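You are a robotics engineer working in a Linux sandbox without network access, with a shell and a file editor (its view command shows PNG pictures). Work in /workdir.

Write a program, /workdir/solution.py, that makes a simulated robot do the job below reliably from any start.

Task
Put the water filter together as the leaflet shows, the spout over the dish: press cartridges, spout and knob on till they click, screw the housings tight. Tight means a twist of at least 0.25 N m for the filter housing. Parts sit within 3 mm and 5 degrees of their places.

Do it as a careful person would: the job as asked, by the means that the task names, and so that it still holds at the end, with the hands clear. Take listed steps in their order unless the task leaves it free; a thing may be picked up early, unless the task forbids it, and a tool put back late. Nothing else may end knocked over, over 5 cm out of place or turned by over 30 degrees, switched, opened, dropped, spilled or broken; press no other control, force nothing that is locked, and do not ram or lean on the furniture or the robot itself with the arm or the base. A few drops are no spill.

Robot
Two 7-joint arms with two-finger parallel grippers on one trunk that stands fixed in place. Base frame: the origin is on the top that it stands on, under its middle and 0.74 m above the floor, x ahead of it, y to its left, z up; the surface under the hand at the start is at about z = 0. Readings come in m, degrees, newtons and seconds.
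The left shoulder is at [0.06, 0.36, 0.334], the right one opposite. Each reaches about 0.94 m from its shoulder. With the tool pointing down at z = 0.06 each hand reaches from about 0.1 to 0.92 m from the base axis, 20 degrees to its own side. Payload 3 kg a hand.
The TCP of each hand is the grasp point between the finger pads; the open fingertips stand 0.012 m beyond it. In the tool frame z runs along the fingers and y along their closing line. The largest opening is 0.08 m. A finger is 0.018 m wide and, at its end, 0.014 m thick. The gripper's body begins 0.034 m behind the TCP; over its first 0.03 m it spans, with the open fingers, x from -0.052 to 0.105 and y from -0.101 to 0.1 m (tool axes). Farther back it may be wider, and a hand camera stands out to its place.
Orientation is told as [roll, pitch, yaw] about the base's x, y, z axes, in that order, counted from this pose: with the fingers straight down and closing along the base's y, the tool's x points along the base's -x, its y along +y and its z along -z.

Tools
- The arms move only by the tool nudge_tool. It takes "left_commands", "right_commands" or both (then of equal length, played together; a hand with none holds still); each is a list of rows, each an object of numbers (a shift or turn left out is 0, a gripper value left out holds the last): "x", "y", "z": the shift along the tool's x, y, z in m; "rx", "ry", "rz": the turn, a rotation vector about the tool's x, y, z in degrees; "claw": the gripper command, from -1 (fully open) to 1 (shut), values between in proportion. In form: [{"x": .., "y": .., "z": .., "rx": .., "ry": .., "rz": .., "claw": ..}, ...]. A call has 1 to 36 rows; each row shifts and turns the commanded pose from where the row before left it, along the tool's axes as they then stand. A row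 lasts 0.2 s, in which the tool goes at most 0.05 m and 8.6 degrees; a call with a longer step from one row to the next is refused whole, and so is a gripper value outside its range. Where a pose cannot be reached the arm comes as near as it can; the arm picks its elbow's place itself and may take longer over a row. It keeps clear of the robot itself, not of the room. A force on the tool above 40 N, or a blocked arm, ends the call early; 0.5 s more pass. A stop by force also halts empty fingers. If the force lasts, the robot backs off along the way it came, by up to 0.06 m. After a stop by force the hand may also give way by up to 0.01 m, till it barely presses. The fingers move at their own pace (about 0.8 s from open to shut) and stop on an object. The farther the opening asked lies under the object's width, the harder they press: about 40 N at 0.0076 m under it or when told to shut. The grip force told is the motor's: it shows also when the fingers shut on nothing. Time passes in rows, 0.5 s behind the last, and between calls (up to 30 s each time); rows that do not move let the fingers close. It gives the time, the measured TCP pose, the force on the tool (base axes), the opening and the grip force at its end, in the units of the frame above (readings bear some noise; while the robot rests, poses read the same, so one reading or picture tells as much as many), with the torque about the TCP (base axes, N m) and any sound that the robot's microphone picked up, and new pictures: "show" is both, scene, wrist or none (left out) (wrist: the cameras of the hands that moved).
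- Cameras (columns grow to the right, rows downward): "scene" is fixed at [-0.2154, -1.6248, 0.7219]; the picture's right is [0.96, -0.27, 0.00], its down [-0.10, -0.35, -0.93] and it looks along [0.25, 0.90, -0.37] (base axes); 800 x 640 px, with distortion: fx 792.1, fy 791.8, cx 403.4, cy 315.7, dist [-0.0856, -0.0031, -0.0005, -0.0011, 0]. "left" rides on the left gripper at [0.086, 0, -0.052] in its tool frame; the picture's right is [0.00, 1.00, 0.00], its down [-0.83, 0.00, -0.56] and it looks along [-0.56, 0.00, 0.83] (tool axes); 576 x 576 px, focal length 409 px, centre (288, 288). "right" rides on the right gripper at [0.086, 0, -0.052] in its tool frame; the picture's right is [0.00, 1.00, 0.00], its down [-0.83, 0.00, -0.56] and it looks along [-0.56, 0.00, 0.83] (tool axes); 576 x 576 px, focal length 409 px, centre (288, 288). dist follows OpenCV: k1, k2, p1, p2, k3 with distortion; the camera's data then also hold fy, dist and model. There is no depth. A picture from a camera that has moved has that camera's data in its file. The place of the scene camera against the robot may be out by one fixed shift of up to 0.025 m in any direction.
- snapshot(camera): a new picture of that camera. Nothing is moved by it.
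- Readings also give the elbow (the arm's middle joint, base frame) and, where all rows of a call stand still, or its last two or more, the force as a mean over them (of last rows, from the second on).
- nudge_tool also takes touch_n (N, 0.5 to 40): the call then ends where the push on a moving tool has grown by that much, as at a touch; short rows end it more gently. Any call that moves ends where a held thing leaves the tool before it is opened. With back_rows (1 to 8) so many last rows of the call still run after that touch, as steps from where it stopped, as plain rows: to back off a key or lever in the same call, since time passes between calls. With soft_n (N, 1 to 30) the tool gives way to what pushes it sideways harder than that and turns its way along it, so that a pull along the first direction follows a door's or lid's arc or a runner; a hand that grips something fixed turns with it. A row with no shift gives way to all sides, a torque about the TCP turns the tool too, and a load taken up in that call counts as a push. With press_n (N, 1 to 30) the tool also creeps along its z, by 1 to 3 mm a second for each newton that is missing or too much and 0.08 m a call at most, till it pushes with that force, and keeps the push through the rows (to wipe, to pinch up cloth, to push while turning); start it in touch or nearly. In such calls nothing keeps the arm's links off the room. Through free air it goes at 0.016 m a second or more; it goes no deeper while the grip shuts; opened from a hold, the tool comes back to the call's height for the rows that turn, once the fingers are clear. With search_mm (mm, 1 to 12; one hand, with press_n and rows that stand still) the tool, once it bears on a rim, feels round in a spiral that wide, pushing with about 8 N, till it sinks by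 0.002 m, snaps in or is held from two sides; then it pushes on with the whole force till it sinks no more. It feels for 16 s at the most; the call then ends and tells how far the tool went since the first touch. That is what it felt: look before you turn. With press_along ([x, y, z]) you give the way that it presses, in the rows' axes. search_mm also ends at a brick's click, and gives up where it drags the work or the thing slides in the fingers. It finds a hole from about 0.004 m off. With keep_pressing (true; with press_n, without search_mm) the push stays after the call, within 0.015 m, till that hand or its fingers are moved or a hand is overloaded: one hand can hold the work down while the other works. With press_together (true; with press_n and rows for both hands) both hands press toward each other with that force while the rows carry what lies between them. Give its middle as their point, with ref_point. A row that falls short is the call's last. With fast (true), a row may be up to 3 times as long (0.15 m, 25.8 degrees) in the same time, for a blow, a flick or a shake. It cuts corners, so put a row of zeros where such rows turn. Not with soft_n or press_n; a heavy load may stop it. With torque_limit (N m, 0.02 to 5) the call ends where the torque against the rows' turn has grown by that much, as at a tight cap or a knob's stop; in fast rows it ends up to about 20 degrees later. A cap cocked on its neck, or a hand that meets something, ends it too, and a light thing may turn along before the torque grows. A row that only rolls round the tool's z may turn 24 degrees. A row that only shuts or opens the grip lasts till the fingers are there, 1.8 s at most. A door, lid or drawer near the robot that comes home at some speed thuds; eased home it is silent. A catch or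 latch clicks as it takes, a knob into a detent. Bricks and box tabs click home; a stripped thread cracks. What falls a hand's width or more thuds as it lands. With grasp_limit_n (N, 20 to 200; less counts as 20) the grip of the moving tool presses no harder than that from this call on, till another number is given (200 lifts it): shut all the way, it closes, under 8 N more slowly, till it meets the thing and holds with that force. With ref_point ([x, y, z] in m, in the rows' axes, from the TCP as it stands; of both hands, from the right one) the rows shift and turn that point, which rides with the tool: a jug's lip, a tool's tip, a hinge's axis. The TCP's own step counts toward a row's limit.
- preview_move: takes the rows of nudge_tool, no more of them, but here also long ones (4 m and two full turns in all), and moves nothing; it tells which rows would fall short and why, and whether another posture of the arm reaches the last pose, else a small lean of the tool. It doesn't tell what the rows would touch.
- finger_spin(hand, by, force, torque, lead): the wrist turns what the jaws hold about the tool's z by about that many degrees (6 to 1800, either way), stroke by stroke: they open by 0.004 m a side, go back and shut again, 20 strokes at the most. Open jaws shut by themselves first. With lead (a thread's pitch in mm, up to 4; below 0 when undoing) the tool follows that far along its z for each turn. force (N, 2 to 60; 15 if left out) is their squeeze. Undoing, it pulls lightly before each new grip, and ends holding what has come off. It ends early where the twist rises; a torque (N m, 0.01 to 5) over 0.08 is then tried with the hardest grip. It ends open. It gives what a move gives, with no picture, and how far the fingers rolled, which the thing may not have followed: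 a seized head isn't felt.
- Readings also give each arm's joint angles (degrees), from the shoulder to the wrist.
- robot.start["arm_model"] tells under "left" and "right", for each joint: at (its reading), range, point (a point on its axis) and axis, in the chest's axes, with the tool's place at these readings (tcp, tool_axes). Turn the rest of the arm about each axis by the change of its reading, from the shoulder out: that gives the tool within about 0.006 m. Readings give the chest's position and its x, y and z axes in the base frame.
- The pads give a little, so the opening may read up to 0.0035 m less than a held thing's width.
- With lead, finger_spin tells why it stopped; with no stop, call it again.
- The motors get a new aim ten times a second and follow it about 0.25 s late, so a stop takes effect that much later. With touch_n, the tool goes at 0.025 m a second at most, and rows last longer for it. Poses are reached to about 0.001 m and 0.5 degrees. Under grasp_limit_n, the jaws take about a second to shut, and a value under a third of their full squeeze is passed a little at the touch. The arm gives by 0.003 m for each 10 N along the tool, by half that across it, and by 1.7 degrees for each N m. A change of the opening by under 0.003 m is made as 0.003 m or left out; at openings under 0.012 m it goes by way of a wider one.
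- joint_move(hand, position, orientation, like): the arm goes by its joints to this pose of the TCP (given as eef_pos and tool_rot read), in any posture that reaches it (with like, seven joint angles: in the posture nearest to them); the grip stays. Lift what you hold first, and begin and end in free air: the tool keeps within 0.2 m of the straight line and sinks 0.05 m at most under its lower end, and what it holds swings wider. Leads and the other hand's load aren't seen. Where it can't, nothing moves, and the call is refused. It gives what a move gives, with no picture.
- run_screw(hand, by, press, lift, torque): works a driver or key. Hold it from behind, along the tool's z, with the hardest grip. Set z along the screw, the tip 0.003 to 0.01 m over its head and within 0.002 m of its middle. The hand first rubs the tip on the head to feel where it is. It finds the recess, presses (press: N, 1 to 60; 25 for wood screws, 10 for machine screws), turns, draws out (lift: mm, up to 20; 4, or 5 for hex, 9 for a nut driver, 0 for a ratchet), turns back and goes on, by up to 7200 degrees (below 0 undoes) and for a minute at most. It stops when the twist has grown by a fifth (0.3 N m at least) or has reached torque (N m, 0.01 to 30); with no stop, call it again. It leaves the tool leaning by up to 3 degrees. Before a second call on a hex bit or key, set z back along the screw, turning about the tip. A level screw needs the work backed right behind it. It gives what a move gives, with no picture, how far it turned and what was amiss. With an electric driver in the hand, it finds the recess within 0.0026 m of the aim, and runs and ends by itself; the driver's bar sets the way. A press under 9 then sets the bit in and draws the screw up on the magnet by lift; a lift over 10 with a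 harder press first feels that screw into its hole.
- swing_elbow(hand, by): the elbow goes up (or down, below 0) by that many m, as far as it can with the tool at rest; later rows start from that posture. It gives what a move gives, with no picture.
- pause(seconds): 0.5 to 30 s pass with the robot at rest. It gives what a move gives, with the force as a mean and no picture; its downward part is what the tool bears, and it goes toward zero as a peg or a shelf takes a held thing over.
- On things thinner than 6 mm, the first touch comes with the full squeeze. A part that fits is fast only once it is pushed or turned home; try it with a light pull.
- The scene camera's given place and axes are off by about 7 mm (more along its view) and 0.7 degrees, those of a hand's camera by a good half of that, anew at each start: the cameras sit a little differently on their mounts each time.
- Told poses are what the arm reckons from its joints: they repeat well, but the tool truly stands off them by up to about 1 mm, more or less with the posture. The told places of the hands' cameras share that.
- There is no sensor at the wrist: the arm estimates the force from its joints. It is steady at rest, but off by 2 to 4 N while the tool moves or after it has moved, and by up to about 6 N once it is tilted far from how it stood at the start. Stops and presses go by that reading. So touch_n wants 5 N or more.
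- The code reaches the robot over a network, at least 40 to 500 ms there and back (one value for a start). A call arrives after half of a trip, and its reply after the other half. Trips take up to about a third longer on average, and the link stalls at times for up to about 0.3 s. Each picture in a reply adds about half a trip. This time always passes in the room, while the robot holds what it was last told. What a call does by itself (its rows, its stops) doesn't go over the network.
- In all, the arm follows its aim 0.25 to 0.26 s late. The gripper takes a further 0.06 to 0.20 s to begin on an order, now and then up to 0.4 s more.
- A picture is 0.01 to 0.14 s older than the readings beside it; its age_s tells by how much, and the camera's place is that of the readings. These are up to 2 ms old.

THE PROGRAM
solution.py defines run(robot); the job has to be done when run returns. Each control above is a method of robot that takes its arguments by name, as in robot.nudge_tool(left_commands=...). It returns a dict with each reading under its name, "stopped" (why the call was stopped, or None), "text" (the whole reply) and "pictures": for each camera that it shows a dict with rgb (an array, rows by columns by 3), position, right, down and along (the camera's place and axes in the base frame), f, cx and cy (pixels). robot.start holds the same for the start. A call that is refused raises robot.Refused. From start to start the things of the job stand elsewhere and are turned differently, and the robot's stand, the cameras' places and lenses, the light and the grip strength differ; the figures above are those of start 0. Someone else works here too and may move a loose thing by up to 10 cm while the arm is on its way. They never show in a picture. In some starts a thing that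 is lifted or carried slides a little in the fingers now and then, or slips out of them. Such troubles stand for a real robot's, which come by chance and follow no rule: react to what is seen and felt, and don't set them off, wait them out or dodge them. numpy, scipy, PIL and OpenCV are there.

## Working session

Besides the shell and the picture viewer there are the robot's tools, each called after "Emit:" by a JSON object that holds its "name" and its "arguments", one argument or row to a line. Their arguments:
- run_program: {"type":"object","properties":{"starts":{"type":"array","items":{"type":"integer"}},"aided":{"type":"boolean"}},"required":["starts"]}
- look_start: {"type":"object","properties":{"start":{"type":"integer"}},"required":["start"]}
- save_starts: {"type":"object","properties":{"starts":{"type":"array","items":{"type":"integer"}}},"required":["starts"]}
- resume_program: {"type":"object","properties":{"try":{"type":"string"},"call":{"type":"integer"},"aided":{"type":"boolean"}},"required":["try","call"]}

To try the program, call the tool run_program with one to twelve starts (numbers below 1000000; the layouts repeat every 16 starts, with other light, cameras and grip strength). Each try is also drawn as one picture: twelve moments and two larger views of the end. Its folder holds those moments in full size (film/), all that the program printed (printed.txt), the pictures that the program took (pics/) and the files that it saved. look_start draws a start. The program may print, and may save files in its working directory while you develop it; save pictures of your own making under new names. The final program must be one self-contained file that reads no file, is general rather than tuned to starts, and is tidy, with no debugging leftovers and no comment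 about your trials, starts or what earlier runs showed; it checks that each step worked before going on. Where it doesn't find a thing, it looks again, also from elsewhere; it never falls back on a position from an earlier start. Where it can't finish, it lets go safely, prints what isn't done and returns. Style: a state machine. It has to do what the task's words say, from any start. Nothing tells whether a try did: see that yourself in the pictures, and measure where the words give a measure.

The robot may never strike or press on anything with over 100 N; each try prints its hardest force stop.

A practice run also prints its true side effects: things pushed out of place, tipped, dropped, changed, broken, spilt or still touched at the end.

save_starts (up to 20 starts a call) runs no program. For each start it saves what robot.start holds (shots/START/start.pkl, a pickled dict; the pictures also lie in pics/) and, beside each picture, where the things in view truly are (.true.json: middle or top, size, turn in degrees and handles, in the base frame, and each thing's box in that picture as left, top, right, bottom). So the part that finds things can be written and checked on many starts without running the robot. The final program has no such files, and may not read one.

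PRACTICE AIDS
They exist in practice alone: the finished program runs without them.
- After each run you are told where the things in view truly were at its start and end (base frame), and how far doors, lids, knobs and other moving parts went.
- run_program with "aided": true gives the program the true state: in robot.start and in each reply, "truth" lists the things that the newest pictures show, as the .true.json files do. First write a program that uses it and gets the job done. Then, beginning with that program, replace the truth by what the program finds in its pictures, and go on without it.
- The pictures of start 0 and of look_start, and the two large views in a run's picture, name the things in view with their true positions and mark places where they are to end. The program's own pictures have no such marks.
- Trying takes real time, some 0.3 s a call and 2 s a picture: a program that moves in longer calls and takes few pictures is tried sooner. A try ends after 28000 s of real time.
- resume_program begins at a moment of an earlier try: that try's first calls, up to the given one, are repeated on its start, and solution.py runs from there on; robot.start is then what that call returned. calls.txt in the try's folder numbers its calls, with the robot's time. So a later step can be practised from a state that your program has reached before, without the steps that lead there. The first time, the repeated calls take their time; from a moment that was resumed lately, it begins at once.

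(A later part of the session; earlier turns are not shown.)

```bash
cd /workdir; cat src/66_planning.py src/64_grips.py
```

```text
# ---------------------------------------------------------------------------
# Planning what to move next, with which hand and where to.
# ---------------------------------------------------------------------------
AWKWARD = 6.5
STRADDLE = 0.05
HEADINGS = turn(2, np.arange(0, 360, 15))


@dataclass
class Target:
    """The poses at which a part may be let go, their costs, and from how far above it is lowered."""
    places: np.ndarray
    costs: np.ndarray
    hover: float
    seat: Seat = None


@dataclass
class Transfer:
    arm: Arm
    part: Thing
    tool: np.ndarray
    grip: Grip
    opening: float
    target: Target
    route: Route
    onward: Route


@dataclass
class Push:
    arm: Arm
    part: Thing
    tool: np.ndarray
    offset: np.ndarray
    route: Route
    opening: float = 0.0


@dataclass
class Tamp:
    arm: Arm
    part: Thing
    tool: np.ndarray
    seat: Seat
    route: Route
    opening: float = STRADDLE


def grip_frames(part):
    """The poses of the part that its grips refer to. A leaning ring is taken at its high side and levelled so."""
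    if part.shape is SPOUT:
        return part.pose[None]
    frames = respun(part.pose) @ HEADINGS
    if part.shape is not RING or not 0.5 < part.pose[2, 2] < 0.985:
        return frames
    walls = frames @ shift(0, *RING_WALL)
    walls = walls[np.argsort(-walls[:, 2, 3])[:3]]
    level = spin(2, np.arctan2(-walls[:, 0, 1], walls[:, 1, 1]))
    return moved(level, origin(walls) - 0.001 * UP) @ invert(shift(0, *RING_WALL))


def slid(part, offset):
    """Where a push leaves the part. The spout swings round to trail behind its hook."""
    if part.shape is not SPOUT:
        return moved(part.pose, offset)
    loop, angle = origin(part.pose @ SPOUT.loop), np.angle(complex(*part.pose[:2, 2]) / complex(*offset[:2]))
    swing = 2 * math.atan(math.tan(angle / 2) * math.exp(-length(offset) / 0.11)) - angle
    return moved(spin(2, swing) @ moved(part.pose, -loop), loop + offset)


def in_the_hook(part, tools):
    """The tools with their shut fingertips in the spout's hook, just above the table, and a cost for each."""
    tools = moved(tools, origin(part.pose @ SPOUT.loop) * [1, 1, 0] - origin(backed(tools, -0.008)))
    return moved(tools, (0.0015 - tips_height(tools, 0))[:, None] * UP), 0


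def behind(part, way, tools):
    """The tools with their shut fingertips near the middle of a cylinder's rear end, and a cost for each."""
    tools = moved(tools, part.middle - origin(backed(tools, -0.008)))
    balls = carry_balls(tools, hand_balls(0))
    axis = part.pose[:3, 2] * np.sign(part.pose[:3, 2] @ way)
    ahead = (balls[..., :3] - part.middle) @ axis
    off_axis = balls[..., :3] - part.middle - ahead[..., None] * axis
    hollow = part.shape is HOUSING and part.pose[:3, 2] @ way > 0
    middle, half_width = (part.shape.radius, 0.003) if hollow else (0, part.shape.radius)
    meets = np.abs(length(off_axis) - middle) < balls[..., 3] / 2 + half_width
    ahead = np.where(meets, ahead + balls[..., 3], -1)
    first = ahead > ahead.max(1, keepdims=True) - 0.001
    off_centre = length((off_axis * first[..., None]).sum(1) / first.sum(1)[:, None] * [1, 1, 0.3])
    back = part.shape.height / 2 + 0.006 + np.maximum(ahead.max(1), 0)
    return moved(tools, -back[:, None] * axis), 150 * off_centre


def release_width(grip):
    return min(grip.width + (0.01 if grip.fits else 0.024), 0.08)


def tightness(balls, tools, solids, offsets):
    """A cost for how closely the hand passes the solids at these poses, and shifted from them; infinite on contact."""
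    costs = np.zeros(len(tools))
    for offset in offsets:
        live = np.flatnonzero(np.isfinite(costs))
        gaps = clearance(solids, carry_balls(offset(tools[live]), balls), 0.015)
        costs[live] += np.where(gaps.min(-1, initial=1) > 0.0003, 0.04 * ((1 - gaps / 0.015) ** 2).sum(-1), np.inf)
    return costs


def from_above(top):
    return [lambda tools, rise=rise: moved(tools, rise * UP) for rise in (0, 0.012, top / 2, top)]


def backing_off():
    return [lambda tools, distance=distance: backed(tools, distance) for distance in (0, 0.02, RETREAT)]


def arm_costs(arm, tools, costs, solids, most=100):
    """Adds the strain of the best clear posture to the lowest costs; the others become infinite."""
    reach = length(origin(backed(tools, 0.207)) - arm.chain.shoulder)
    costs = np.where((reach > 0.18) & (reach < 0.8) & ~near_body(tools), costs, np.inf)
    best = np.argsort(costs + 4 * np.maximum(np.abs(reach - 0.52) - 0.15, 0))[:min(most, np.isfinite(costs).sum())]
    total = np.full(len(tools), np.inf)
    if len(best):
        postures = arm.chain.solve(tools[best], 30)
        strains = arm.chain.strain(postures)
        usable = np.isfinite(strains) & (strains <= np.sort(strains, 1)[:, 15:16])
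        usable[usable] = clearance(solids, arm.link_balls(postures[usable])).min(-1) > 0
        strains = np.where(usable, strains, np.inf)
        easiest = np.argsort(strains, 1)[:, :3]
        postures = np.nan_to_num(np.take_along_axis(postures, easiest[..., None], 1))
        entries = moved(tools[best], APPROACH * UP)
        way_out = np.stack([tools[best], entries, in_the_open(entries, 0)], 1)[:, None]
        on_the_way = arm.chain.strain(arm.chain.follow(postures, way_out)).max(-1)
        total[best] = costs[best] + np.maximum(np.take_along_axis(strains, easiest, 1), on_the_way).min(1)
    return total


def cheapest(costs, count):
    return np.argsort(costs)[:min(count, np.isfinite(costs).sum())]


class Planner:
    def __init__(self, world, arms):
        self.world, self.arms = world, arms
        self.failures, self.dice = [], np.random.default_rng(0)

    def solids(self, *without):
        return self.world.solids(*without) + self.world.bounds()

    def note_failure(self, arm, tool):
        self.failures.append((arm, tool))

    def bad_luck(self, arm, tools):
        """A cost for poses like those that have gone wrong."""
        costs = np.zeros(len(tools))
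        for failed_arm, failed in self.failures:
            if failed_arm is arm:
                near = length(origin(tools) - origin(failed)) < 0.02
                costs += near * np.where(length(turn_between(failed, tools)) < 0.4, 2.4, 0.6)
        return np.where(costs > 5, np.inf, costs)

    def effort(self, arm, tools):
        return self.bad_luck(arm, tools) + 0.4 * arm.parked + 0.1 * length(turn_between(arm.pose, tools))

    def route(self, arm, entry, end, balls, solids, start=None, posture=None, loaded=False):
        start, posture = (arm.pose, arm.posture) if start is None else (start, posture)
        best = find_route(arm, start, posture, entry, end, balls, solids)
        if best is None or not loaded and best.cost > 3:
            hop = find_hop(arm, start, posture, entry, end, balls, solids)
            if hop is not None and (best is None or hop.cost < best.cost):
                hop.cost += 3 * loaded
                return hop
        return best

    def way_home(self, arm):
        """The route to where the arm waits; from a tight spot, by way of a pose nearby that has one. Or None."""
        balls, solids = hand_balls(arm.width), self.solids()
        route = None if arm.stuck else self.route(arm, arm.park, arm.park, balls, solids)
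        if route:
            return route
        steps = self.dice.uniform(-1, 1, (150, 6)) * [0.12, 0.12, 0.05, 0.5, 0.5, 0.5] + [0, 0, 0.05, 0, 0, 0]
        paths = np.array([[moved(arm.pose @ small_motion(share * step * [0, 0, 0, 1, 1, 1]), share * step[:3])
                           for share in np.arange(1, 9) / 8] for step in steps])
        margin = min(clearance(solids, carry_balls(arm.pose, balls)).min(), 0) - 0.002
        postures, costs = follow_clear(arm, arm.posture, paths, balls, solids, margin)
        for i in np.flatnonzero(costs == 0)[:25]:
            route = self.route(arm, arm.park, arm.park, balls, solids, paths[i, -1], postures[i, -1])
            if route:
                return replace(route, legs=[paths[i]] + route.legs)
        return None

    def ways_to(self, arms, tools, costs, rise, width, solids):
        """Yields an arm, a pose and the route to so far above it, the best first."""
        options = [(cost, arm, tool) for arm in arms for cost, tool in zip(arm_costs(
            arm, tools, costs + self.effort(arm, tools), solids), tools) if np.isfinite(cost)]
        for _, arm, tool in sorted(options, key=lambda option: option[0])[:14]:
            route = self.route(arm, moved(tool, rise * UP), tool, hand_balls(width), solids)
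            if route:
                yield arm, tool, route

    def viewpoint(self, arms, point, distance, leans, taken=()):
        """An arm, its pose and its route for a clear view of the point, unlike the views already taken; or None."""
        solids = self.solids()
        heading, lean, back = grid(np.arange(0, 360, 30), (0, 17, 34, 51, 68), (1, 1.35))
        rotations = turn(2, heading) @ turn(1, lean) @ TOOL_DOWN
        cameras = rotations @ Camera.MOUNT
        eyes = point - (back * distance)[:, None] * cameras[:, :3, 2]
        tools = moved(rotations, eyes - origin(cameras))
        hidden = [any(solid.hides(eye, point[None], 0.06)[0] for solid in solids) for eye in eyes]
        costs = 8.0 * np.array(hidden) + 4 * ~np.isin(lean, leans) + 4 * (back > 1)
        costs += 5 * tightness(hand_balls(0.08) + [0, 0, 0, 0.015], tools, solids, backing_off())
        for view in taken:
            costs += 4 * np.exp(-length(turn_between(view.tool, tools)) ** 2)
            costs += 4 * np.exp(-(length(eyes - origin(view.pose)) / (0.35 * distance)) ** 2)
        return next(self.ways_to(arms, tools, costs, 0, 0.08, solids), None)

    # Where a part may go.

    def spots(self, part, room, solids):
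        """Free places on the table, spread out, the handiest first."""
        middle = origin(self.world.base.pose)
        points = np.stack(grid(np.arange(0.19, 0.62, 0.02), middle[1] + np.arange(-0.42, 0.53, 0.02), [0.015]), -1)
        solids = [solid for solid in solids if solid is not TABLE] + self.world.ghosts(None)
        gaps = clearance(solids, np.insert(points, 3, 0, 1), 0.16)
        reach = length(from_column(points))
        costs = 2 * length(points - part.middle) + length(points - middle) + 25 * np.maximum(room + 0.04 - gaps, 0)
        costs += 8 * np.maximum(points[:, 0] - middle[0] - 0.12, 0)  # From back there a part may roll out of reach.
        costs = np.where((gaps > room) & (reach > 0.32) & (reach < 0.62), costs, np.inf)
        chosen = []
        while len(chosen) < 8 and np.isfinite(costs).any():
            i = costs.argmin()
            chosen.append((points[i] * [1, 1, 0], costs[i]))
            costs[length(points - points[i]) < 0.1] = np.inf
        return chosen

    def on_table(self, part, lies, room, solids):
        """The target of setting the part down in the open in one of these ways (pose, cost)."""
        spots, places, costs = self.spots(part, room, solids), [], []
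        for lie, extra in lies:
            places.append(np.reshape([moved(HEADINGS @ lie, spot) for spot, _ in spots], (-1, 4, 4)))
            costs.append(np.repeat([cost + extra for _, cost in spots], len(HEADINGS)))
            if spots and abs(lie[2, 2]) < 0.2:
                costs[-1] += 2 * self.upending(part, lie, places[-1], solids + self.world.ghosts(part))
        return Target(np.concatenate(places), np.concatenate(costs), 0.035)

    def upending(self, part, lie, places, solids):
        """A cost for how awkward it would be to stand the part up from each of these places."""
        grips = [grip for grip in GRIPS[part.shape]
                 if grip.stands and 0.15 < -grip.tool[2, 2] < 0.72 and (lie @ grip.tool)[2, 2] < -0.6]
        grips = sorted(grips, key=lambda grip: grip.cost)[:6]
        tools = np.concatenate([places @ grip.tool for grip in grips])
        costs = np.repeat([3 * max(0.45 + grip.tool[2, 2], 0) for grip in grips], len(places))
        costs = costs + tightness(hand_balls(grips[0].openings[0]), tools, solids, from_above(APPROACH))
        costs = [arm_costs(arm, tools, costs, solids, len(tools)) for arm in self.arms]
        return np.minimum(np.reshape(costs, (-1, len(places))).min(0), 6)

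    def fallbacks(self, part, solids):
        """For a part that can't be brought to its target: the open table, then the place that it came from."""
        yield self.on_table(part, [(UPRIGHT, 0)] + [(lie, 1) for lie, _ in part.shape.lies], 0.07, solids)
        yield Target(part.pose[None], np.zeros(1), 0.035)

    def at_seat(self, seat):
        pose = moved(self.world.seat_pose(seat), seat.let_go * UP)
        places = pose[None] if seat.shape is SPOUT else pose @ HEADINGS
        return Target(places, np.zeros(len(places)), seat.hover, seat)

    def taken(self, part, target, without):
        """Whether another loose part lies in the way down to the seat."""
        solids = [solid for other in self.world.loose() if other not in (part, *without) for solid in other.solids]
        poses = moved(target.places[0], np.linspace(-target.seat.let_go, target.hover, 8)[:, None] * UP)
        return clearance(solids, carry_balls(poses, part.shape.balls)).min() < 0

    # How to hold it at both ends.

    def picks(self, part, grips, solids):
        """The grips that the hand has room for, as arrays: grip's index, tool's pose, opening, cost."""
        poses = grip_frames(part)
        lifted = carry_balls(moved(part.pose, np.arange(0.006, 0.06, 0.006)[:, None] * UP), part.shape.balls)
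        free = clearance(solids, lifted).min() > -0.005 or self.world.stuck_on(part) is not None
        solids, rows = solids + part.solids * (part.shape is SPOUT), []
        for i, grip in enumerate(grips):
            tools = poses @ grip.tool
            usable = (tools[:, 2, 2] < 0.05) & free
            for extra, opening in zip((0, 0.6), grip.openings):
                live = np.flatnonzero(usable)
                costs = tightness(hand_balls(opening), tools[live], solids, from_above(APPROACH)) if len(live) else []
                rows += [(i, tools[k], opening, grip.cost + extra + cost + 3 * abs(tools[k, 2, 1]))
                         for k, cost in zip(live, costs) if np.isfinite(cost)]
                usable[live[np.isfinite(costs)]] = False
        return [np.array(column) for column in zip(*rows)]

    def placings(self, arm, part, hold, grip, target, solids):
        """The cost of each of the target's places for a part that is held so (the tool's pose in its frame)."""
        tools = target.places @ hold
        costs = target.costs + self.bad_luck(arm, tools) + np.where(tools[:, 2, 2] < 0.1, 0, np.inf)
        costs += np.where(grip.stands | (target.places[:, 2, 2] < 0.8), 0, np.inf)
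        costs += 8 * np.maximum(tools[:, 2, 2] + 0.5, 0) * (part.shape is not SPOUT)
        for width, offsets in ((grip.width, from_above(target.hover)), (release_width(grip), backing_off())):
< truncated lines 299-306 >
...""
        tools = target.places @ hold
        balls = np.vstack([hand_balls(grip.width), carry_balls(invert(hold), part.shape.balls)])
        now = arm.pose if start is None else start
        costs = costs + 0.3 * length(turn_between(now, tools))
        found = []
        for i in cheapest(costs, 10):
            route = self.route(arm, moved(tools[i], target.hover * UP), tools[i], balls, solids, start, posture, True)
            if route is not None:
                found.append((costs[i] + route.cost, target.places[i], route))
                if len(found) > 2 or found[-1][0] < 2 * costs[i] + 1:
                    break
        return min(found, key=lambda entry: entry[0])[1:] if found else None

    def transfer(self, part, target, without, routed=True, limit=np.inf):
        """The best way to bring the part to the target, or None. Unless routed, tells only whether there is room."""
        solids = self.solids(part, *without)
        grips = [grip for grip in GRIPS[part.shape] if grip.fits or not target.seat]
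        picks = self.picks(part, grips, solids)
        if not picks or not len(target.places) or target.seat and self.taken(part, target, without):
            return None
        indices, tools, openings, costs = picks
        placing, options = {}, []
        for arm in self.arms:
            fetching = arm_costs(arm, tools, costs + self.effort(arm, tools), solids, 250)
            usable = 0
            for i in dict.fromkeys(indices[cheapest(fetching, len(fetching))]):
                placing[arm, i] = self.placings(arm, part, grips[i].tool, grips[i], target, solids)
                if np.isfinite(placing[arm, i]).any():
                    if not routed:
                        return True
                    options += [(fetching[k] + placing[arm, i].min() + 0.3 * rank, arm, k)
                                for rank, k in enumerate(cheapest(np.where(indices == i, fetching, np.inf), 5))]
                    usable += 1
                    if usable > 6:
                        break
        options = sorted((option for option in options if option[0] < limit), key=lambda option: option[0])
        for _, arm, k in options[:20]:
            grip, lifted = grips[indices[k]], moved(tools[k], APPROACH * UP)
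            route = self.route(arm, lifted, tools[k], hand_balls(openings[k]), solids + part.solids)
            if route is None:
                continue
            posture = arm.chain.follow(route.posture, straight(tools[k], lifted, 3))[-1]
            costs = placing[arm, indices[k]]
            found = self.carry_route(arm, part, grip.tool, grip, target, costs, solids, lifted, posture)
            if found:
                return Transfer(arm, part, tools[k], grip, openings[k], target, route, found[1])
        return None

    # What can be done with a part.

    def tamp(self, ring, seat, without):
        """Presses down a ring that sticks round its neck, with one finger on its high side."""
        solids = self.solids(ring, *without)
        tools = self.world.seat_pose(seat) @ HEADINGS @ shift(z=RING.height + 0.012) @ TOOL_DOWN
        costs = 4 * np.abs(tools[:, :2, 0] @ unit(ring.pose[:2, 2]))
        costs += tightness(hand_balls(STRADDLE + 0.002), tools, solids, from_above(APPROACH))
        for arm, tool, route in self.ways_to(self.arms, moved(tools, 0.028 * UP), costs, APPROACH, STRADDLE, solids):
            return Tamp(arm, ring, tool, seat, route)
        return None

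    def advance(self, part, without=(), routed=True):
        """Fits an upright part; stands a lying one up; lays one down that stands on its head."""
        if part.shape is RING and self.world.stuck_on(part):
            return self.tamp(part, self.world.stuck_on(part), without)
        if upright(part.pose):
            plans = (self.transfer(part, self.at_seat(seat), without, routed) for seat in self.world.seats_for(part))
            return next((plan for plan in plans if plan), None)
        if part.pose[2, 2] < -0.8:
            lies = [(part.shape.lying, 0)] + [(part.shape.leaning(90 + lean), 2) for lean in (25, -25)]
        else:
            lies = [(UPRIGHT, 0)] + [(part.shape.leaning(lean), 2) for lean in (25, -25) if part.shape in (KNOB, DISH)]
        target = self.on_table(part, lies, 0.065, self.solids(part, *without))
        limit = np.inf if part.set_aside or part.shape is SPOUT else AWKWARD
        return self.transfer(part, target, without, routed, limit)

    def set_aside(self, part, without=(), routed=True):
        """Moves a part into the open, lying as it does."""
        if part.set_aside > 3:
            return None
        pose = part.pose if part.shape is SPOUT else respun(part.pose)
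        lie = max((lie for lie, _ in part.shape.lies), key=lambda lie: lie[2, :3] @ pose[2, :3])
        stands = upright(part.pose) and part.shape is not SPOUT
        room = 0.045 + (part.shape.radius if stands else part.shape.height / 2)
        return self.transfer(part, self.on_table(part, [(lie, 0)], room, self.solids(*without)), without, routed)

    def push(self, part, without=(), routed=True, farthest=0.3, most_skew=15):
        """Slides a lying part till there is room to take it: a cylinder along its axis, the spout by its hook."""
        if part.shape.height < 0.05 or abs(part.pose[2, 2]) > 0.3 or part.set_aside > 6:
            return None
        solids, probe = self.solids(part, *without), Thing(part.shape)
        axis = unit(part.pose[:3, 2] * [1, 1, 0])
        if part.shape is SPOUT:
            ways = [way for way in HEADINGS[::2, :3, 0] if way @ axis > -0.1]
        else:
            lines = (axis, *self.world.base.pose[:3, :2].T)
            ways = [side * way for way in lines for side in (1, -1) if abs(way @ axis) > np.cos(np.radians(most_skew))]
        for distance in np.arange(0.03, farthest, 0.02):
            for way in list(ways):
                probe.put(slid(part, distance * way))
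                ends = moved(np.stack([probe.pose, slid(part, (distance + 0.015) * way)]), 0.004 * UP)
                blocked = clearance(solids, carry_balls(ends, part.shape.balls)).min() < -0.004
                if blocked or probe.middle[0] < 0.08 or abs(probe.middle[1] - self.world.base.middle[1]) > 0.52:
                    ways = [other for other in ways if other is not way]
                elif self.can_take(probe, solids):
                    plan = self.pushing(part, way, distance + (0.025 if part.shape is SPOUT else 0.015), solids)
                    if plan:
                        return plan
                    ways = [other for other in ways if other is not way]
        return None

    def pushing(self, part, way, distance, solids):
        """The best way to slide the part so far."""
        lean, azimuth, roll = grid((0, 15, 30, 42, 52, 60), np.arange(0, 360, 22.5), np.arange(0, 360, 22.5))
        tools = turn(2, np.degrees(math.atan2(way[1], way[0])) + azimuth) @ turn(1, lean) @ turn(2, roll) @ TOOL_DOWN
        tools = tools[(lean > 0) | (azimuth == 0)]
        tools, costs = in_the_hook(part, tools) if part.shape is SPOUT else behind(part, way, tools)
        along = [lambda tools, share=share: moved(tools, share * distance * way) for share in np.linspace(0.1, 1, 10)]
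        costs += (tightness(hand_balls(0), tools, solids + part.solids, from_above(APPROACH))
                  + tightness(hand_balls(0), tools, solids, along) / 3 + 3 * (1 + tools[:, 2, 2]))
        for arm, tool, route in self.ways_to(self.arms, tools, costs, APPROACH, 0, solids + part.solids):
            stroke = line(tool, moved(tool, distance * way))
            _, blocked = follow_clear(arm, route.posture, stroke[None], PALM, solids, 0)
            if not blocked[0]:
                return Push(arm, part, tool, (distance + 0.006) * way, route)
        return None

    # Which of them comes next.

    def can_take(self, part, solids):
        picks = self.picks(part, GRIPS[part.shape], solids)
        return bool(picks) and any(np.isfinite(arm_costs(arm, picks[1], picks[3], solids)).any() for arm in self.arms)

    def shut_in(self, part):
        """Whether the parts that are fitted before it would leave the hands no room to take it."""
        return not self.can_take(part, self.solids(*self.world.loose()) + self.world.ghosts(part))

    def in_the_way(self, part, action):
        """The fewest loose parts that must go before the action can be done; None if that wouldn't help."""
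        others = sorted((other for other in self.world.loose() if other is not part),
                        key=lambda other: -length(other.middle - part.middle))
        if not action(part, others, False):
            return None
        for other in list(others):
            rest = [kept for kept in others if kept is not other]
            others = rest if action(part, rest, False) else others
        return others[::-1]

    def free_up(self, part, actions, depth=2):
        """The first of the actions that can be done, or else the first step toward making room for one."""
        for action in actions:
            plan = action(part)
            if not plan and depth:
                plans = (self.free_up(other, (self.set_aside, self.push), depth - 1)
                         for other in self.in_the_way(part, action) or [])
                plan = next((plan for plan in plans if plan), None)
            if plan:
                return plan
        return None

    def next_plan(self):
        """Parts that would get shut in come first. Long and skew pushes, which may turn a part, are last resorts."""
        clearing = (self.set_aside, partial(self.push, farthest=0.08), self.push, partial(self.push, most_skew=37))
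        due = self.world.due()
        if due[0].shape is not RING:
            for part in self.world.loose():
                plan = self.shut_in(part) and self.free_up(part, clearing)
                if plan:
                    return plan
        due.sort(key=lambda part: (not upright(part.pose), length(part.middle - self.world.base.middle)))
        plans = itertools.chain((self.advance(part) for part in due),
                                (self.free_up(part, (self.advance, *clearing)) for part in due))
        return next((plan for plan in plans if plan), None)
# ---------------------------------------------------------------------------
# The ways to hold each part.
# ---------------------------------------------------------------------------
@dataclass(eq=False)
class Grip:
    """The tool's pose in the part's frame, the width it holds, and whether the part can be fitted or stood up so."""
    tool: np.ndarray
    width: float
    cost: float
    fits: bool = False
    stands: bool = True

    @property
    def openings(self):
        return min(self.width + 0.022, 0.08), self.width + 0.009


def both_ways(place, tilt, width, cost, fits=False, azimuth=0):
    """Two grips at a place, the hand leaning by the tilt toward -x, with the camera toward the foot or away from it."""
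    tool = turn(2, azimuth) @ shift(*place) @ turn(1, -tilt) @ TOOL_DOWN
    return [Grip(tool, width, cost, fits), Grip(tool @ turn(2, 180), width, cost + 0.3 * (tilt > 40), fits)]


def side_grips(shape, heights, tilts, width, lift=0.002, cost=0.0, azimuth=0):
    """Grips across a lying part that leave the palm clear of it; the first height and tilt are the best."""
    grips = [grip for i, z in enumerate(heights) for tilt in tilts for grip in both_ways(
        (-lift, 0, z), tilt, width, cost + 0.15 * i + abs(tilt - tilts[0]) / 120, azimuth=azimuth)]
    return [grip for grip in grips if clearance(shape.solids, carry_balls(grip.tool, PALM)).min() > -0.002]


RING_WALL = (0.0265, 0.004)


def ring_grips():
    """Across the ring's wall, the fingertips just clear of the table."""
    return [grip for tilt, z in ((0, 0.016), (12, 0.0175), (25, 0.0165), (40, 0.0168))
            for side in ((1, -1) if tilt else (1,))
            for grip in both_ways((0, RING_WALL[0], z), side * tilt, 0.005, tilt / 10, tilt < 20)]


def spout_grips():
    """From the top when it stands; across the collar, tube or hook, as deep as the table allows, when it lies."""
    grips = both_ways((-0.002, 0, 0.125), 0, 0.008, 0, True)
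    grips[0].cost += 3  # The hook would hide the collar from the camera.
    grips += side_grips(SPOUT, (0.122, 0.1), (-20, 20, -40, -60), 0.008, 0, 2.0)
    for azimuth, (lie, _) in zip((-90, 90), SPOUT.lies):
        across = (side_grips(SPOUT, [0.02], (90, 100, 80, 110, 70, 122, 135), 0.026, 0.003, 1.0, azimuth)
                  + side_grips(SPOUT, (0.09, 0.105, 0.072, 0.054), (80, 70, 90), 0.008, 0.002, 0, azimuth))
        for roll in (-10, 10):
            across += side_grips(SPOUT, [0.02], (90, 105, 120), 0.026, 0.003, 2.0, azimuth + roll)
        for bend in (30, 60, 75, 90, 105, 120, 150):
            spot = lie @ SPOUT.loop @ turn(1, -bend) @ shift(0.028)
            plumb = moved(spin(2, math.atan2(spot[1, 2], spot[0, 2])), origin(spot) + 0.002 * UP) @ TOOL_DOWN
            for half, tilt in itertools.product((0, 180), (0, 14, -14)):
                tool = invert(lie) @ plumb @ turn(2, half) @ turn(1, tilt)
                across.append(Grip(tool, 0.008, 2 + bend / 100 + abs(tilt) / 30, stands=False))
        for grip in across:
            lift = 0.0012 - tips_height(lie @ grip.tool, 0.03)
            grips.append(grip)
            if lift > 0:
                shallow = invert(lie) @ shift(z=lift) @ lie @ grip.tool
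                grips.append(replace(grip, tool=shallow, cost=grip.cost + 60 * lift))
    return grips


def cylinder_grips(shape):
    width, top = 2 * shape.radius, shape.height
    if shape in (DISH, KNOB):
        low = 0.0215 if shape is DISH else 0.017
        grips = [grip for tilt in (0, 10, 20, 32, 45, 58) for grip in both_ways(
            (0, 0, max(low, tilt / 2300) + (tilt > 0) * 0.002), tilt, width, tilt / 30, tilt < 40)]
        return grips + side_grips(shape, [top / 2], (90, 70, 110, 45, 135), width, 0.003, 1.0) + [
            Grip(shape.flipped @ grip.tool, width, grip.cost + 1) for grip in grips]
    if shape is HOUSING:
        grips = both_ways((0, 0, top - 0.006), 0, width - 0.001, 0, True)[:1]
    else:
        grips = (both_ways((0, 0, top - 0.0335), 0, width, 0, True)[:1]
                 + both_ways((0, 0, top - 0.018), 0, width, 1.5, True)[:1]
                 + both_ways((0, 0, top - 0.018), 20, width, 2, True))
    heights = (top - 0.016, top - 0.03, top / 2, 0.03, 0.016)
    by_the_ends = [grip for inset, cost in ((0.008, 2), (0.002, 3))
                   for z, tilts in ((top - inset, (40, 30)), (inset, (140, 150)))
                   for grip in side_grips(shape, [z], tilts, width, 0.004, cost)]
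    return grips + side_grips(shape, heights, (48, 60, 75, 90, 105, 120, 132), width) + by_the_ends


GRIPS = {RING: ring_grips(), SPOUT: spout_grips(),
         **{shape: cylinder_grips(shape) for shape in [HOUSING, DISH, KNOB] + CARTRIDGES}}
```

```bash
cd /workdir; cat src/70_job.py
```

```text
# ---------------------------------------------------------------------------
# The job, as a state machine. Each state is a method that returns the next state.
# ---------------------------------------------------------------------------
class State(Enum):
    SURVEY = auto()
    CHOOSE = auto()
    APPROACH = auto()
    GRASP = auto()
    PUSH = auto()
    TAMP = auto()
    CARRY = auto()
    ALIGN = auto()
    SET_DOWN = auto()
    FIT = auto()
    PRESS = auto()
    SCREW = auto()
    RELEASE = auto()
    CHECK = auto()
    REVIEW = auto()
    LOOK_AGAIN = auto()
    RECOVER = auto()
    LEAVE = auto()
    END = auto()


MOST_SETBACKS, MOST_PLANS = 40, 120
TIGHT, LEAST_TURN = 0.5, 720
# Where the left camera stops to see the whole table (x, y, z, heading, lean); the right one mirrors it.
SURVEY_STOPS = ((0.30, 0.62, 0.50, 40, 42), (0.45, 0.36, 0.52, 0, 34), (0.38, 0.22, 0.50, -10, 52),
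                (0.27, 0.08, 0.48, -60, 34), (0.42, 0.06, 0.52, -90, 34), (0.38, -0.10, 0.50, -20, 34),
                (0.40, 0.0, 0.50, 40, 34))


def survey_pose(side, x, y, z, heading, lean):
    rotation = turn(2, side * heading) @ turn(1, lean) @ TOOL_DOWN
    return moved(rotation, [x, side * y, z] - origin(rotation @ Camera.MOUNT))


class Job:
    def __init__(self, robot):
        self.robot, self.world = robot, World()
        self.arms = [Arm(robot, hand) for hand in ("left", "right")]
        self.planner = Planner(self.world, self.arms)
        self.arm = self.plan = self.hold = self.place = self.goal = self.missing = self.last_seen = None
        self.setbacks = self.plans = self.dead_ends = 0
        self.replans = self.failed_tries = 0

    def run(self):
        state = State.SURVEY
        while state is not State.END:
            try:
                state = getattr(self, state.name.lower())()
            except Exception as trouble:
                state = self.setback(trouble, State.END if state is State.LEAVE else State.RECOVER)
            if self.setbacks > MOST_SETBACKS and state is not State.END:
                state = State.LEAVE
        for seat in self.world.open_seats():
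            print(f"Not done: a {seat.shape.name} isn't fitted.")

    def setback(self, trouble, state):
        self.setbacks += 1
        print(f"Setback: {trouble}")
        return state

    # Moving and looking.

    def send_home(self, arm):
        if arm.parked:
            return
        self.arm = arm
        route = self.planner.way_home(arm)
        arm.stuck = True
        if route:
            arm.follow(route)
        else:
            arm.go(in_the_open(arm.pose, LEVELS[-2]))
            arm.hop(arm.easiest(arm.park))
        arm.stuck = False

    def call_on(self, arm):
        """Gives the table to this arm."""
        for other in self.arms:
            if other is not arm:
                self.send_home(other)
        self.arm = arm

    def start_out(self, arm, goal, route, width=None):
        self.call_on(arm)
        self.goal = goal
        if width is not None:
            arm.grip(width)
        arm.follow(route, goal)

    def look_at(self, point, distance, count, leans=(0, 17, 34), arms=None):
        """Pictures of a point from several sides."""
        views = []
        for _ in range(count):
            found = self.planner.viewpoint(arms or self.arms, point, distance, leans, views)
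            if found:
                self.start_out(*found)
                views.append(self.arm.look())
        return views

    def sweep(self, offset):
        """Pictures of the whole table from high above it."""
        views = []
        for arm in self.arms:
            self.call_on(arm)
            self.send_home(arm)
            arm.grip(0.08)
            relief = find_hop(arm, arm.pose, arm.posture, arm.park, arm.park, hand_balls(0.08), self.planner.solids())
            if relief and arm.chain.strain(arm.posture) > 1.0:
                arm.follow(relief)
            for stop in SURVEY_STOPS:
                arm.travel(line(arm.pose, moved(survey_pose(arm.side, *stop), offset), 0.045), exactly=False)
                views.append(arm.look())
        return views

    def miss(self, part, place):
        """Gives up the part's known pose, to look for it round the place."""
        self.missing, self.last_seen, part.seat = part, place, None
        part.put(None)
        return State.LOOK_AGAIN

    def lose(self, part, trouble):
        return self.setback(f"the {part.shape.name} {trouble}", self.miss(part, part.middle))

    # The states.

    def survey(self):
        """Finds the base, the cameras' errors and all that is loose."""
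        world, first = self.world, self.world.base.pose is None
        if first:
            for arm in self.arms:
                arm.go(raised(arm.pose, arm.park[2, 3]), 0.045)
        views = self.sweep(0.03 * np.array([0, (self.dead_ends + 1) % 3 - 1, 0]))
        if first:
            world.find_base(views)
            if world.base.pose is None:
                return self.dead_end("the base isn't found")
        for thing in world.things[1:]:
            if thing.seat is None:
                thing.put(None)
        world.search(views)
        if first:
            world.read_labels(views)
            for arm in self.arms[::-1]:
                views += self.look_at(carry(world.base.pose, np.array([[0, 0.03, DECK]]))[0], 0.22, 3, (0,), [arm])
            world.base.put(calibrate(views, world.base.pose, world.solids(world.base))[0])
            for thing in world.things[1:]:
                if thing.pose is not None:
                    thing.put(world.settle(thing, thing.pose, views)[0])
        return State.CHOOSE

    def dead_end(self, trouble):
        self.dead_ends += 1
        self.planner.failures.clear()
        for part in self.world.parts:
            part.set_aside = min(part.set_aside, 1)
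        return self.setback(trouble, State.SURVEY if self.dead_ends < 4 else State.LEAVE)

    def choose(self):
        world = self.world
        self.plans += 1
        if self.plans > MOST_PLANS:
            return State.LEAVE
        if not world.open_seats():
            return State.REVIEW
        if not world.due():
            return self.dead_end(f"no {world.open_seats()[0].shape.name} is found")
        self.plan = self.planner.next_plan()
        if self.plan is None:
            return self.dead_end(f"there is no way to the {world.due()[0].shape.name}")
        return State.TAMP if isinstance(self.plan, Tamp) else State.APPROACH

    def approach(self):
        """Brings the hand over the part and makes sure that it still lies as planned."""
        plan, world = self.plan, self.world
        arm, part = plan.arm, plan.part
        self.start_out(arm, plan.tool, plan.route, plan.opening)
        if isinstance(plan, Transfer) and not arm.in_reach(plan.onward.legs[0]):
            raise Halt("the way on is out of reach")
        view, planned = arm.look(), part.pose
        pose, support = world.refit(part, planned, [view])
        found_again = part is self.missing and length(part.middle - self.last_seen) < 0.004
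        if support < 0.3 and not found_again or self.replans > 3:
            self.replans = 0
            self.planner.note_failure(arm, plan.tool)
            return self.lose(part, "isn't where it was")
        if support >= 0.3:
            part.put(pose)
            world.orient(part, [view])
        self.goal = part.pose @ invert(planned) @ plan.tool
        self.replans += 1
        if differ(self.goal, plan.tool, 0.006 * self.replans, 6 * self.replans):
            return State.CHOOSE
        self.replans = 0
        arm.go(moved(self.goal, APPROACH * UP))
        if arm.feel(self.goal) > 0.003:
            raise Halt("the fingers met something")
        return State.PUSH if isinstance(plan, Push) else State.GRASP

    def grasp(self):
        arm, plan = self.arm, self.plan
        arm.grip(0)
        if not arm.holds(plan.grip.width):
            raise Halt(f"the {plan.part.shape.name} isn't in the fingers")
        self.hold, self.place, self.failed_tries, arm.clicked = plan.grip.tool, plan.part.pose, 0, False
        if plan.part.shape is HOUSING and plan.target.seat and plan.target.seat is self.world.stuck_on(plan.part):
            self.place = self.world.seat_pose(plan.target.seat)
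            return State.SCREW
        arm.go(moved(self.goal, APPROACH * UP), 0.015)
        return State.CARRY

    def push(self):
        arm, plan = self.arm, self.plan
        start, way = origin(arm.pose), unit(plan.offset)
        plan.part.set_aside += 1
        arm.feel(moved(self.goal, plan.offset), force=15)
        place = plan.part.middle + origin(arm.pose) - start
        arm.go(moved(arm.pose, -0.008 * way))
        arm.rise(APPROACH)
        return self.miss(plan.part, place)

    def tamp(self):
        arm, plan = self.plan.arm, self.plan
        self.start_out(arm, plan.tool, plan.route, plan.opening)
        arm.go(plan.tool)
        arm.feel(moved(plan.tool, -0.028 * UP), 0.003, 12)
        arm.go(moved(plan.tool, 0.03 * UP))
        plan.part.seat = plan.seat
        plan.part.put(self.world.seat_pose(plan.seat))
        return State.CHECK

    def carry(self):
        """Brings the part over its target; where that keeps going wrong, over the table, to be taken anew."""
        arm, plan, planner = self.arm, self.plan, self.planner
        solids = planner.solids(plan.part)
        wanted = [] if self.failed_tries > (2 if plan.target.seat else 5) else [plan.target]
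        fallbacks = [] if self.failed_tries > 5 else planner.fallbacks(plan.part, solids)
        for target in itertools.chain(wanted, fallbacks):
            costs = planner.placings(arm, plan.part, self.hold, plan.grip, target, solids)
            found = planner.carry_route(arm, plan.part, self.hold, plan.grip, target, costs, solids)
            if found:
                plan.target, (self.place, route) = target, found
                self.goal = self.place @ self.hold
                arm.follow(route, self.goal)
                return State.ALIGN
        planner.note_failure(arm, plan.tool)
        self.put_down_here()
        return self.lose(plan.part, "can't be carried on")

    def align(self):
        """Sees how the part sits in the fingers, and where its seat is in the same picture."""
        arm, part, seat, world = self.arm, self.plan.part, self.plan.target.seat, self.world
        if not arm.holds(self.plan.grip.width):
            raise Halt(f"the {part.shape.name} has left the fingers")
        view, planned = arm.look(), self.goal
        pose, support = locate(part.shape, arm.pose @ invert(self.hold), [view], [], IN_HAND, arm.pose)
        if support > 0.3:
            self.hold = invert(pose) @ arm.pose
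        self.goal = self.place @ self.hold
        if differ(self.goal, planned, 0.012, 8):
            return self.setback(f"the {part.shape.name} has slid in the fingers", State.CARRY)
        if seat is None:
            return State.SET_DOWN
        blockers = world.solids(part) + [solid.placed(pose) for solid in part.shape.solids]
        base, support = fit(BASE, world.base.pose, [view], blockers, NEARLY_FIXED, search=0.003)
        if support > 0.4:
            self.goal = moved(self.goal, origin(base @ shift(*seat.place)) - origin(world.seat_pose(seat)))
        return State.FIT

    def set_down(self):
        """An early touch is tried again elsewhere; if it comes there too, the part hangs lower than it seems."""
        arm, part = self.arm, self.plan.part
        arm.go(moved(self.goal, self.plan.target.hover * UP))
        if self.lower(0.02, -0.006) > 0.008 and not self.failed_tries:
            raise Halt("the place isn't free")
        part.set_aside += upright(part.pose) == upright(self.place)
        part.put(self.place)
        arm.grip(max(self.plan.grip.width + 0.004, 0.012), 1.6)  # The part stops rocking between the fingers.
        self.let_go()
        return State.CHECK

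    def lower(self, near, last):
        """Lowers the held part till it touches or is so far above its goal, slowly once near. Returns its height."""
        if self.arm.feel(moved(self.goal, near * UP), 0.004, 6) < 0.002:
            self.arm.feel(moved(self.goal, last * UP), 0.0015, 6)
        return self.height()

    def height(self):
        """How far the held part still is above its goal."""
        return self.arm.pose[2, 3] - self.goal[2, 3]

    def put_down_here(self):
        self.arm.feel(moved(self.arm.pose, -self.arm.pose[2, 3] * UP))
        self.plan.part.put(self.arm.pose @ invert(self.hold))
        self.let_go()

    def let_go(self):
        self.hold = None
        self.arm.grip(release_width(self.plan.grip))
        self.arm.go(backed(self.arm.pose, RETREAT), 0.015)

    def fit(self):
        """Lowers the part onto its seat, feeling for the way in where it stays on a rim."""
        arm, shape, seat = self.arm, self.plan.part.shape, self.plan.target.seat
        arm.go(moved(self.goal, seat.hover * UP))
        if self.lower(0.025, 0 if shape is RING else -0.002) > seat.entered and shape is not RING:
            arm.press(10, search_mm=4)
        if shape not in (RING, HOUSING, DISH):
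            return State.PRESS
        if self.height() > seat.entered:
            raise Halt(f"the {shape.name} doesn't go onto its seat")
        return State.SCREW if shape is HOUSING else State.RELEASE

    def press(self):
        """Presses harder and harder till the part clicks; with more than a steady push only past the rims."""
        arm = self.arm
        for force in (15, 22, 30, 30):
            if not arm.clicked:
                arm.press(force)
        for step in (0.0008, 0.0016, 0.003):
            if not arm.clicked and self.height() < self.plan.target.seat.entered:
                arm.feel(moved(arm.pose, -0.024 * UP), step, 40)
        if not arm.clicked:
            raise Halt(f"the {self.plan.part.shape.name} doesn't click")
        return State.RELEASE

    def screw(self):
        """Screws the housing down tight. One that gets tight too soon, or not at all, is taken off again."""
        arm, start, turned, tight = self.arm, self.height(), 0, False
        for _ in range(3):
            if not tight:
                more, tight = arm.twist(1100, TIGHT)
                turned += more
        if tight and turned > LEAST_TURN and start - self.height() > 0.003:
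            return State.RELEASE
        arm.twist(-1400, 2 * TIGHT)
        raise Halt("the housing doesn't screw down")

    def release(self):
        part, seat = self.plan.part, self.plan.target.seat
        part.seat = seat
        part.put(moved(self.place, -seat.let_go * UP))
        self.let_go()
        return State.CHECK

    def check(self):
        """Looks whether the part stays where it was let go."""
        part, world = self.plan.part, self.world
        if part.seat and part.shape not in (RING, DISH):
            if world.sits(part, [self.arm.look()]) or world.sits(part, self.look_at(part.middle, 0.25, 2)):
                return State.CHOOSE
            return self.lose(part, "doesn't stay on its seat")
        pose, support = world.settle(part, part.pose, [self.arm.look()])
        if support < 0.3:
            return self.lose(part, "isn't where it was put")
        if part.seat and length(origin(pose) - origin(part.pose)) < 0.003 and pose[2, 2] > 0.996:
            return State.CHOOSE
        part.put(pose)
        if part.seat:
            part.seat = None
            return self.setback(f"the {part.shape.name} isn't on its seat", State.CHOOSE)
        return State.CHOOSE

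    def review(self):
        """Looks whether the parts that a hand could have knocked off are still in their places."""
        world = self.world
        views = self.look_at(carry(world.base.pose, np.array([[*RECESS, 0.06]]))[0], 0.3, 3, (0, 17))
        for part in world.parts:
            if views and part.shape in (DISH, SPOUT, KNOB) and not world.sits(part, views):
                return self.lose(part, "has left its seat")
        return State.LEAVE

    def look_again(self):
        """Looks for what is missing where it was last seen; if it seems to be well off from there, once more there."""
        part, place = self.missing, self.last_seen
        for _ in range(2):
            part.put(None)
            views = self.look_at(place, 0.34, 4)
            if views:
                self.world.search(views)
            if part.pose is None:
                return State.SURVEY
            if part.seat or length((part.middle - place)[:2]) < 0.1:
                break
            place = part.middle
        return State.CHOOSE

    def recover(self):
        """Draws the hand back after a move that went wrong."""
        arm = self.arm
        if self.goal is not None:
            self.planner.note_failure(arm, self.goal)
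        self.goal = None
        if self.hold is not None and arm.holds(self.plan.grip.width):
            if arm.clicked and self.plan.target.seat:
                return State.RELEASE
            self.failed_tries += 1
            arm.feel(raised(arm.pose, (self.place @ self.hold)[2, 3] + self.plan.target.hover), force=30)
            return State.CARRY
        dropped, self.hold = self.hold, None
        if self.plan and arm is self.plan.arm:
            arm.grip(self.plan.opening)
        arm.feel(raised(arm.pose, min(arm.pose[2, 3] + APPROACH, 0.25)), force=30)
        if self.plan is None or self.plan.part.pose is None:
            return State.SURVEY
        if dropped is not None:
            self.plan.part.put(arm.pose @ invert(dropped))
        if self.plan.part.seat or length(origin(arm.pose) - self.plan.part.middle) > 0.15:
            return State.CHOOSE
        return self.miss(self.plan.part, self.plan.part.middle * [1, 1, 0])

    def leave(self):
        """Puts down what is still held and takes both hands away."""
        if self.hold is not None:
            self.put_down_here()
        for arm in self.arms:
            self.send_home(arm)
        return State.END


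def run(robot):
    Job(robot).run()
```

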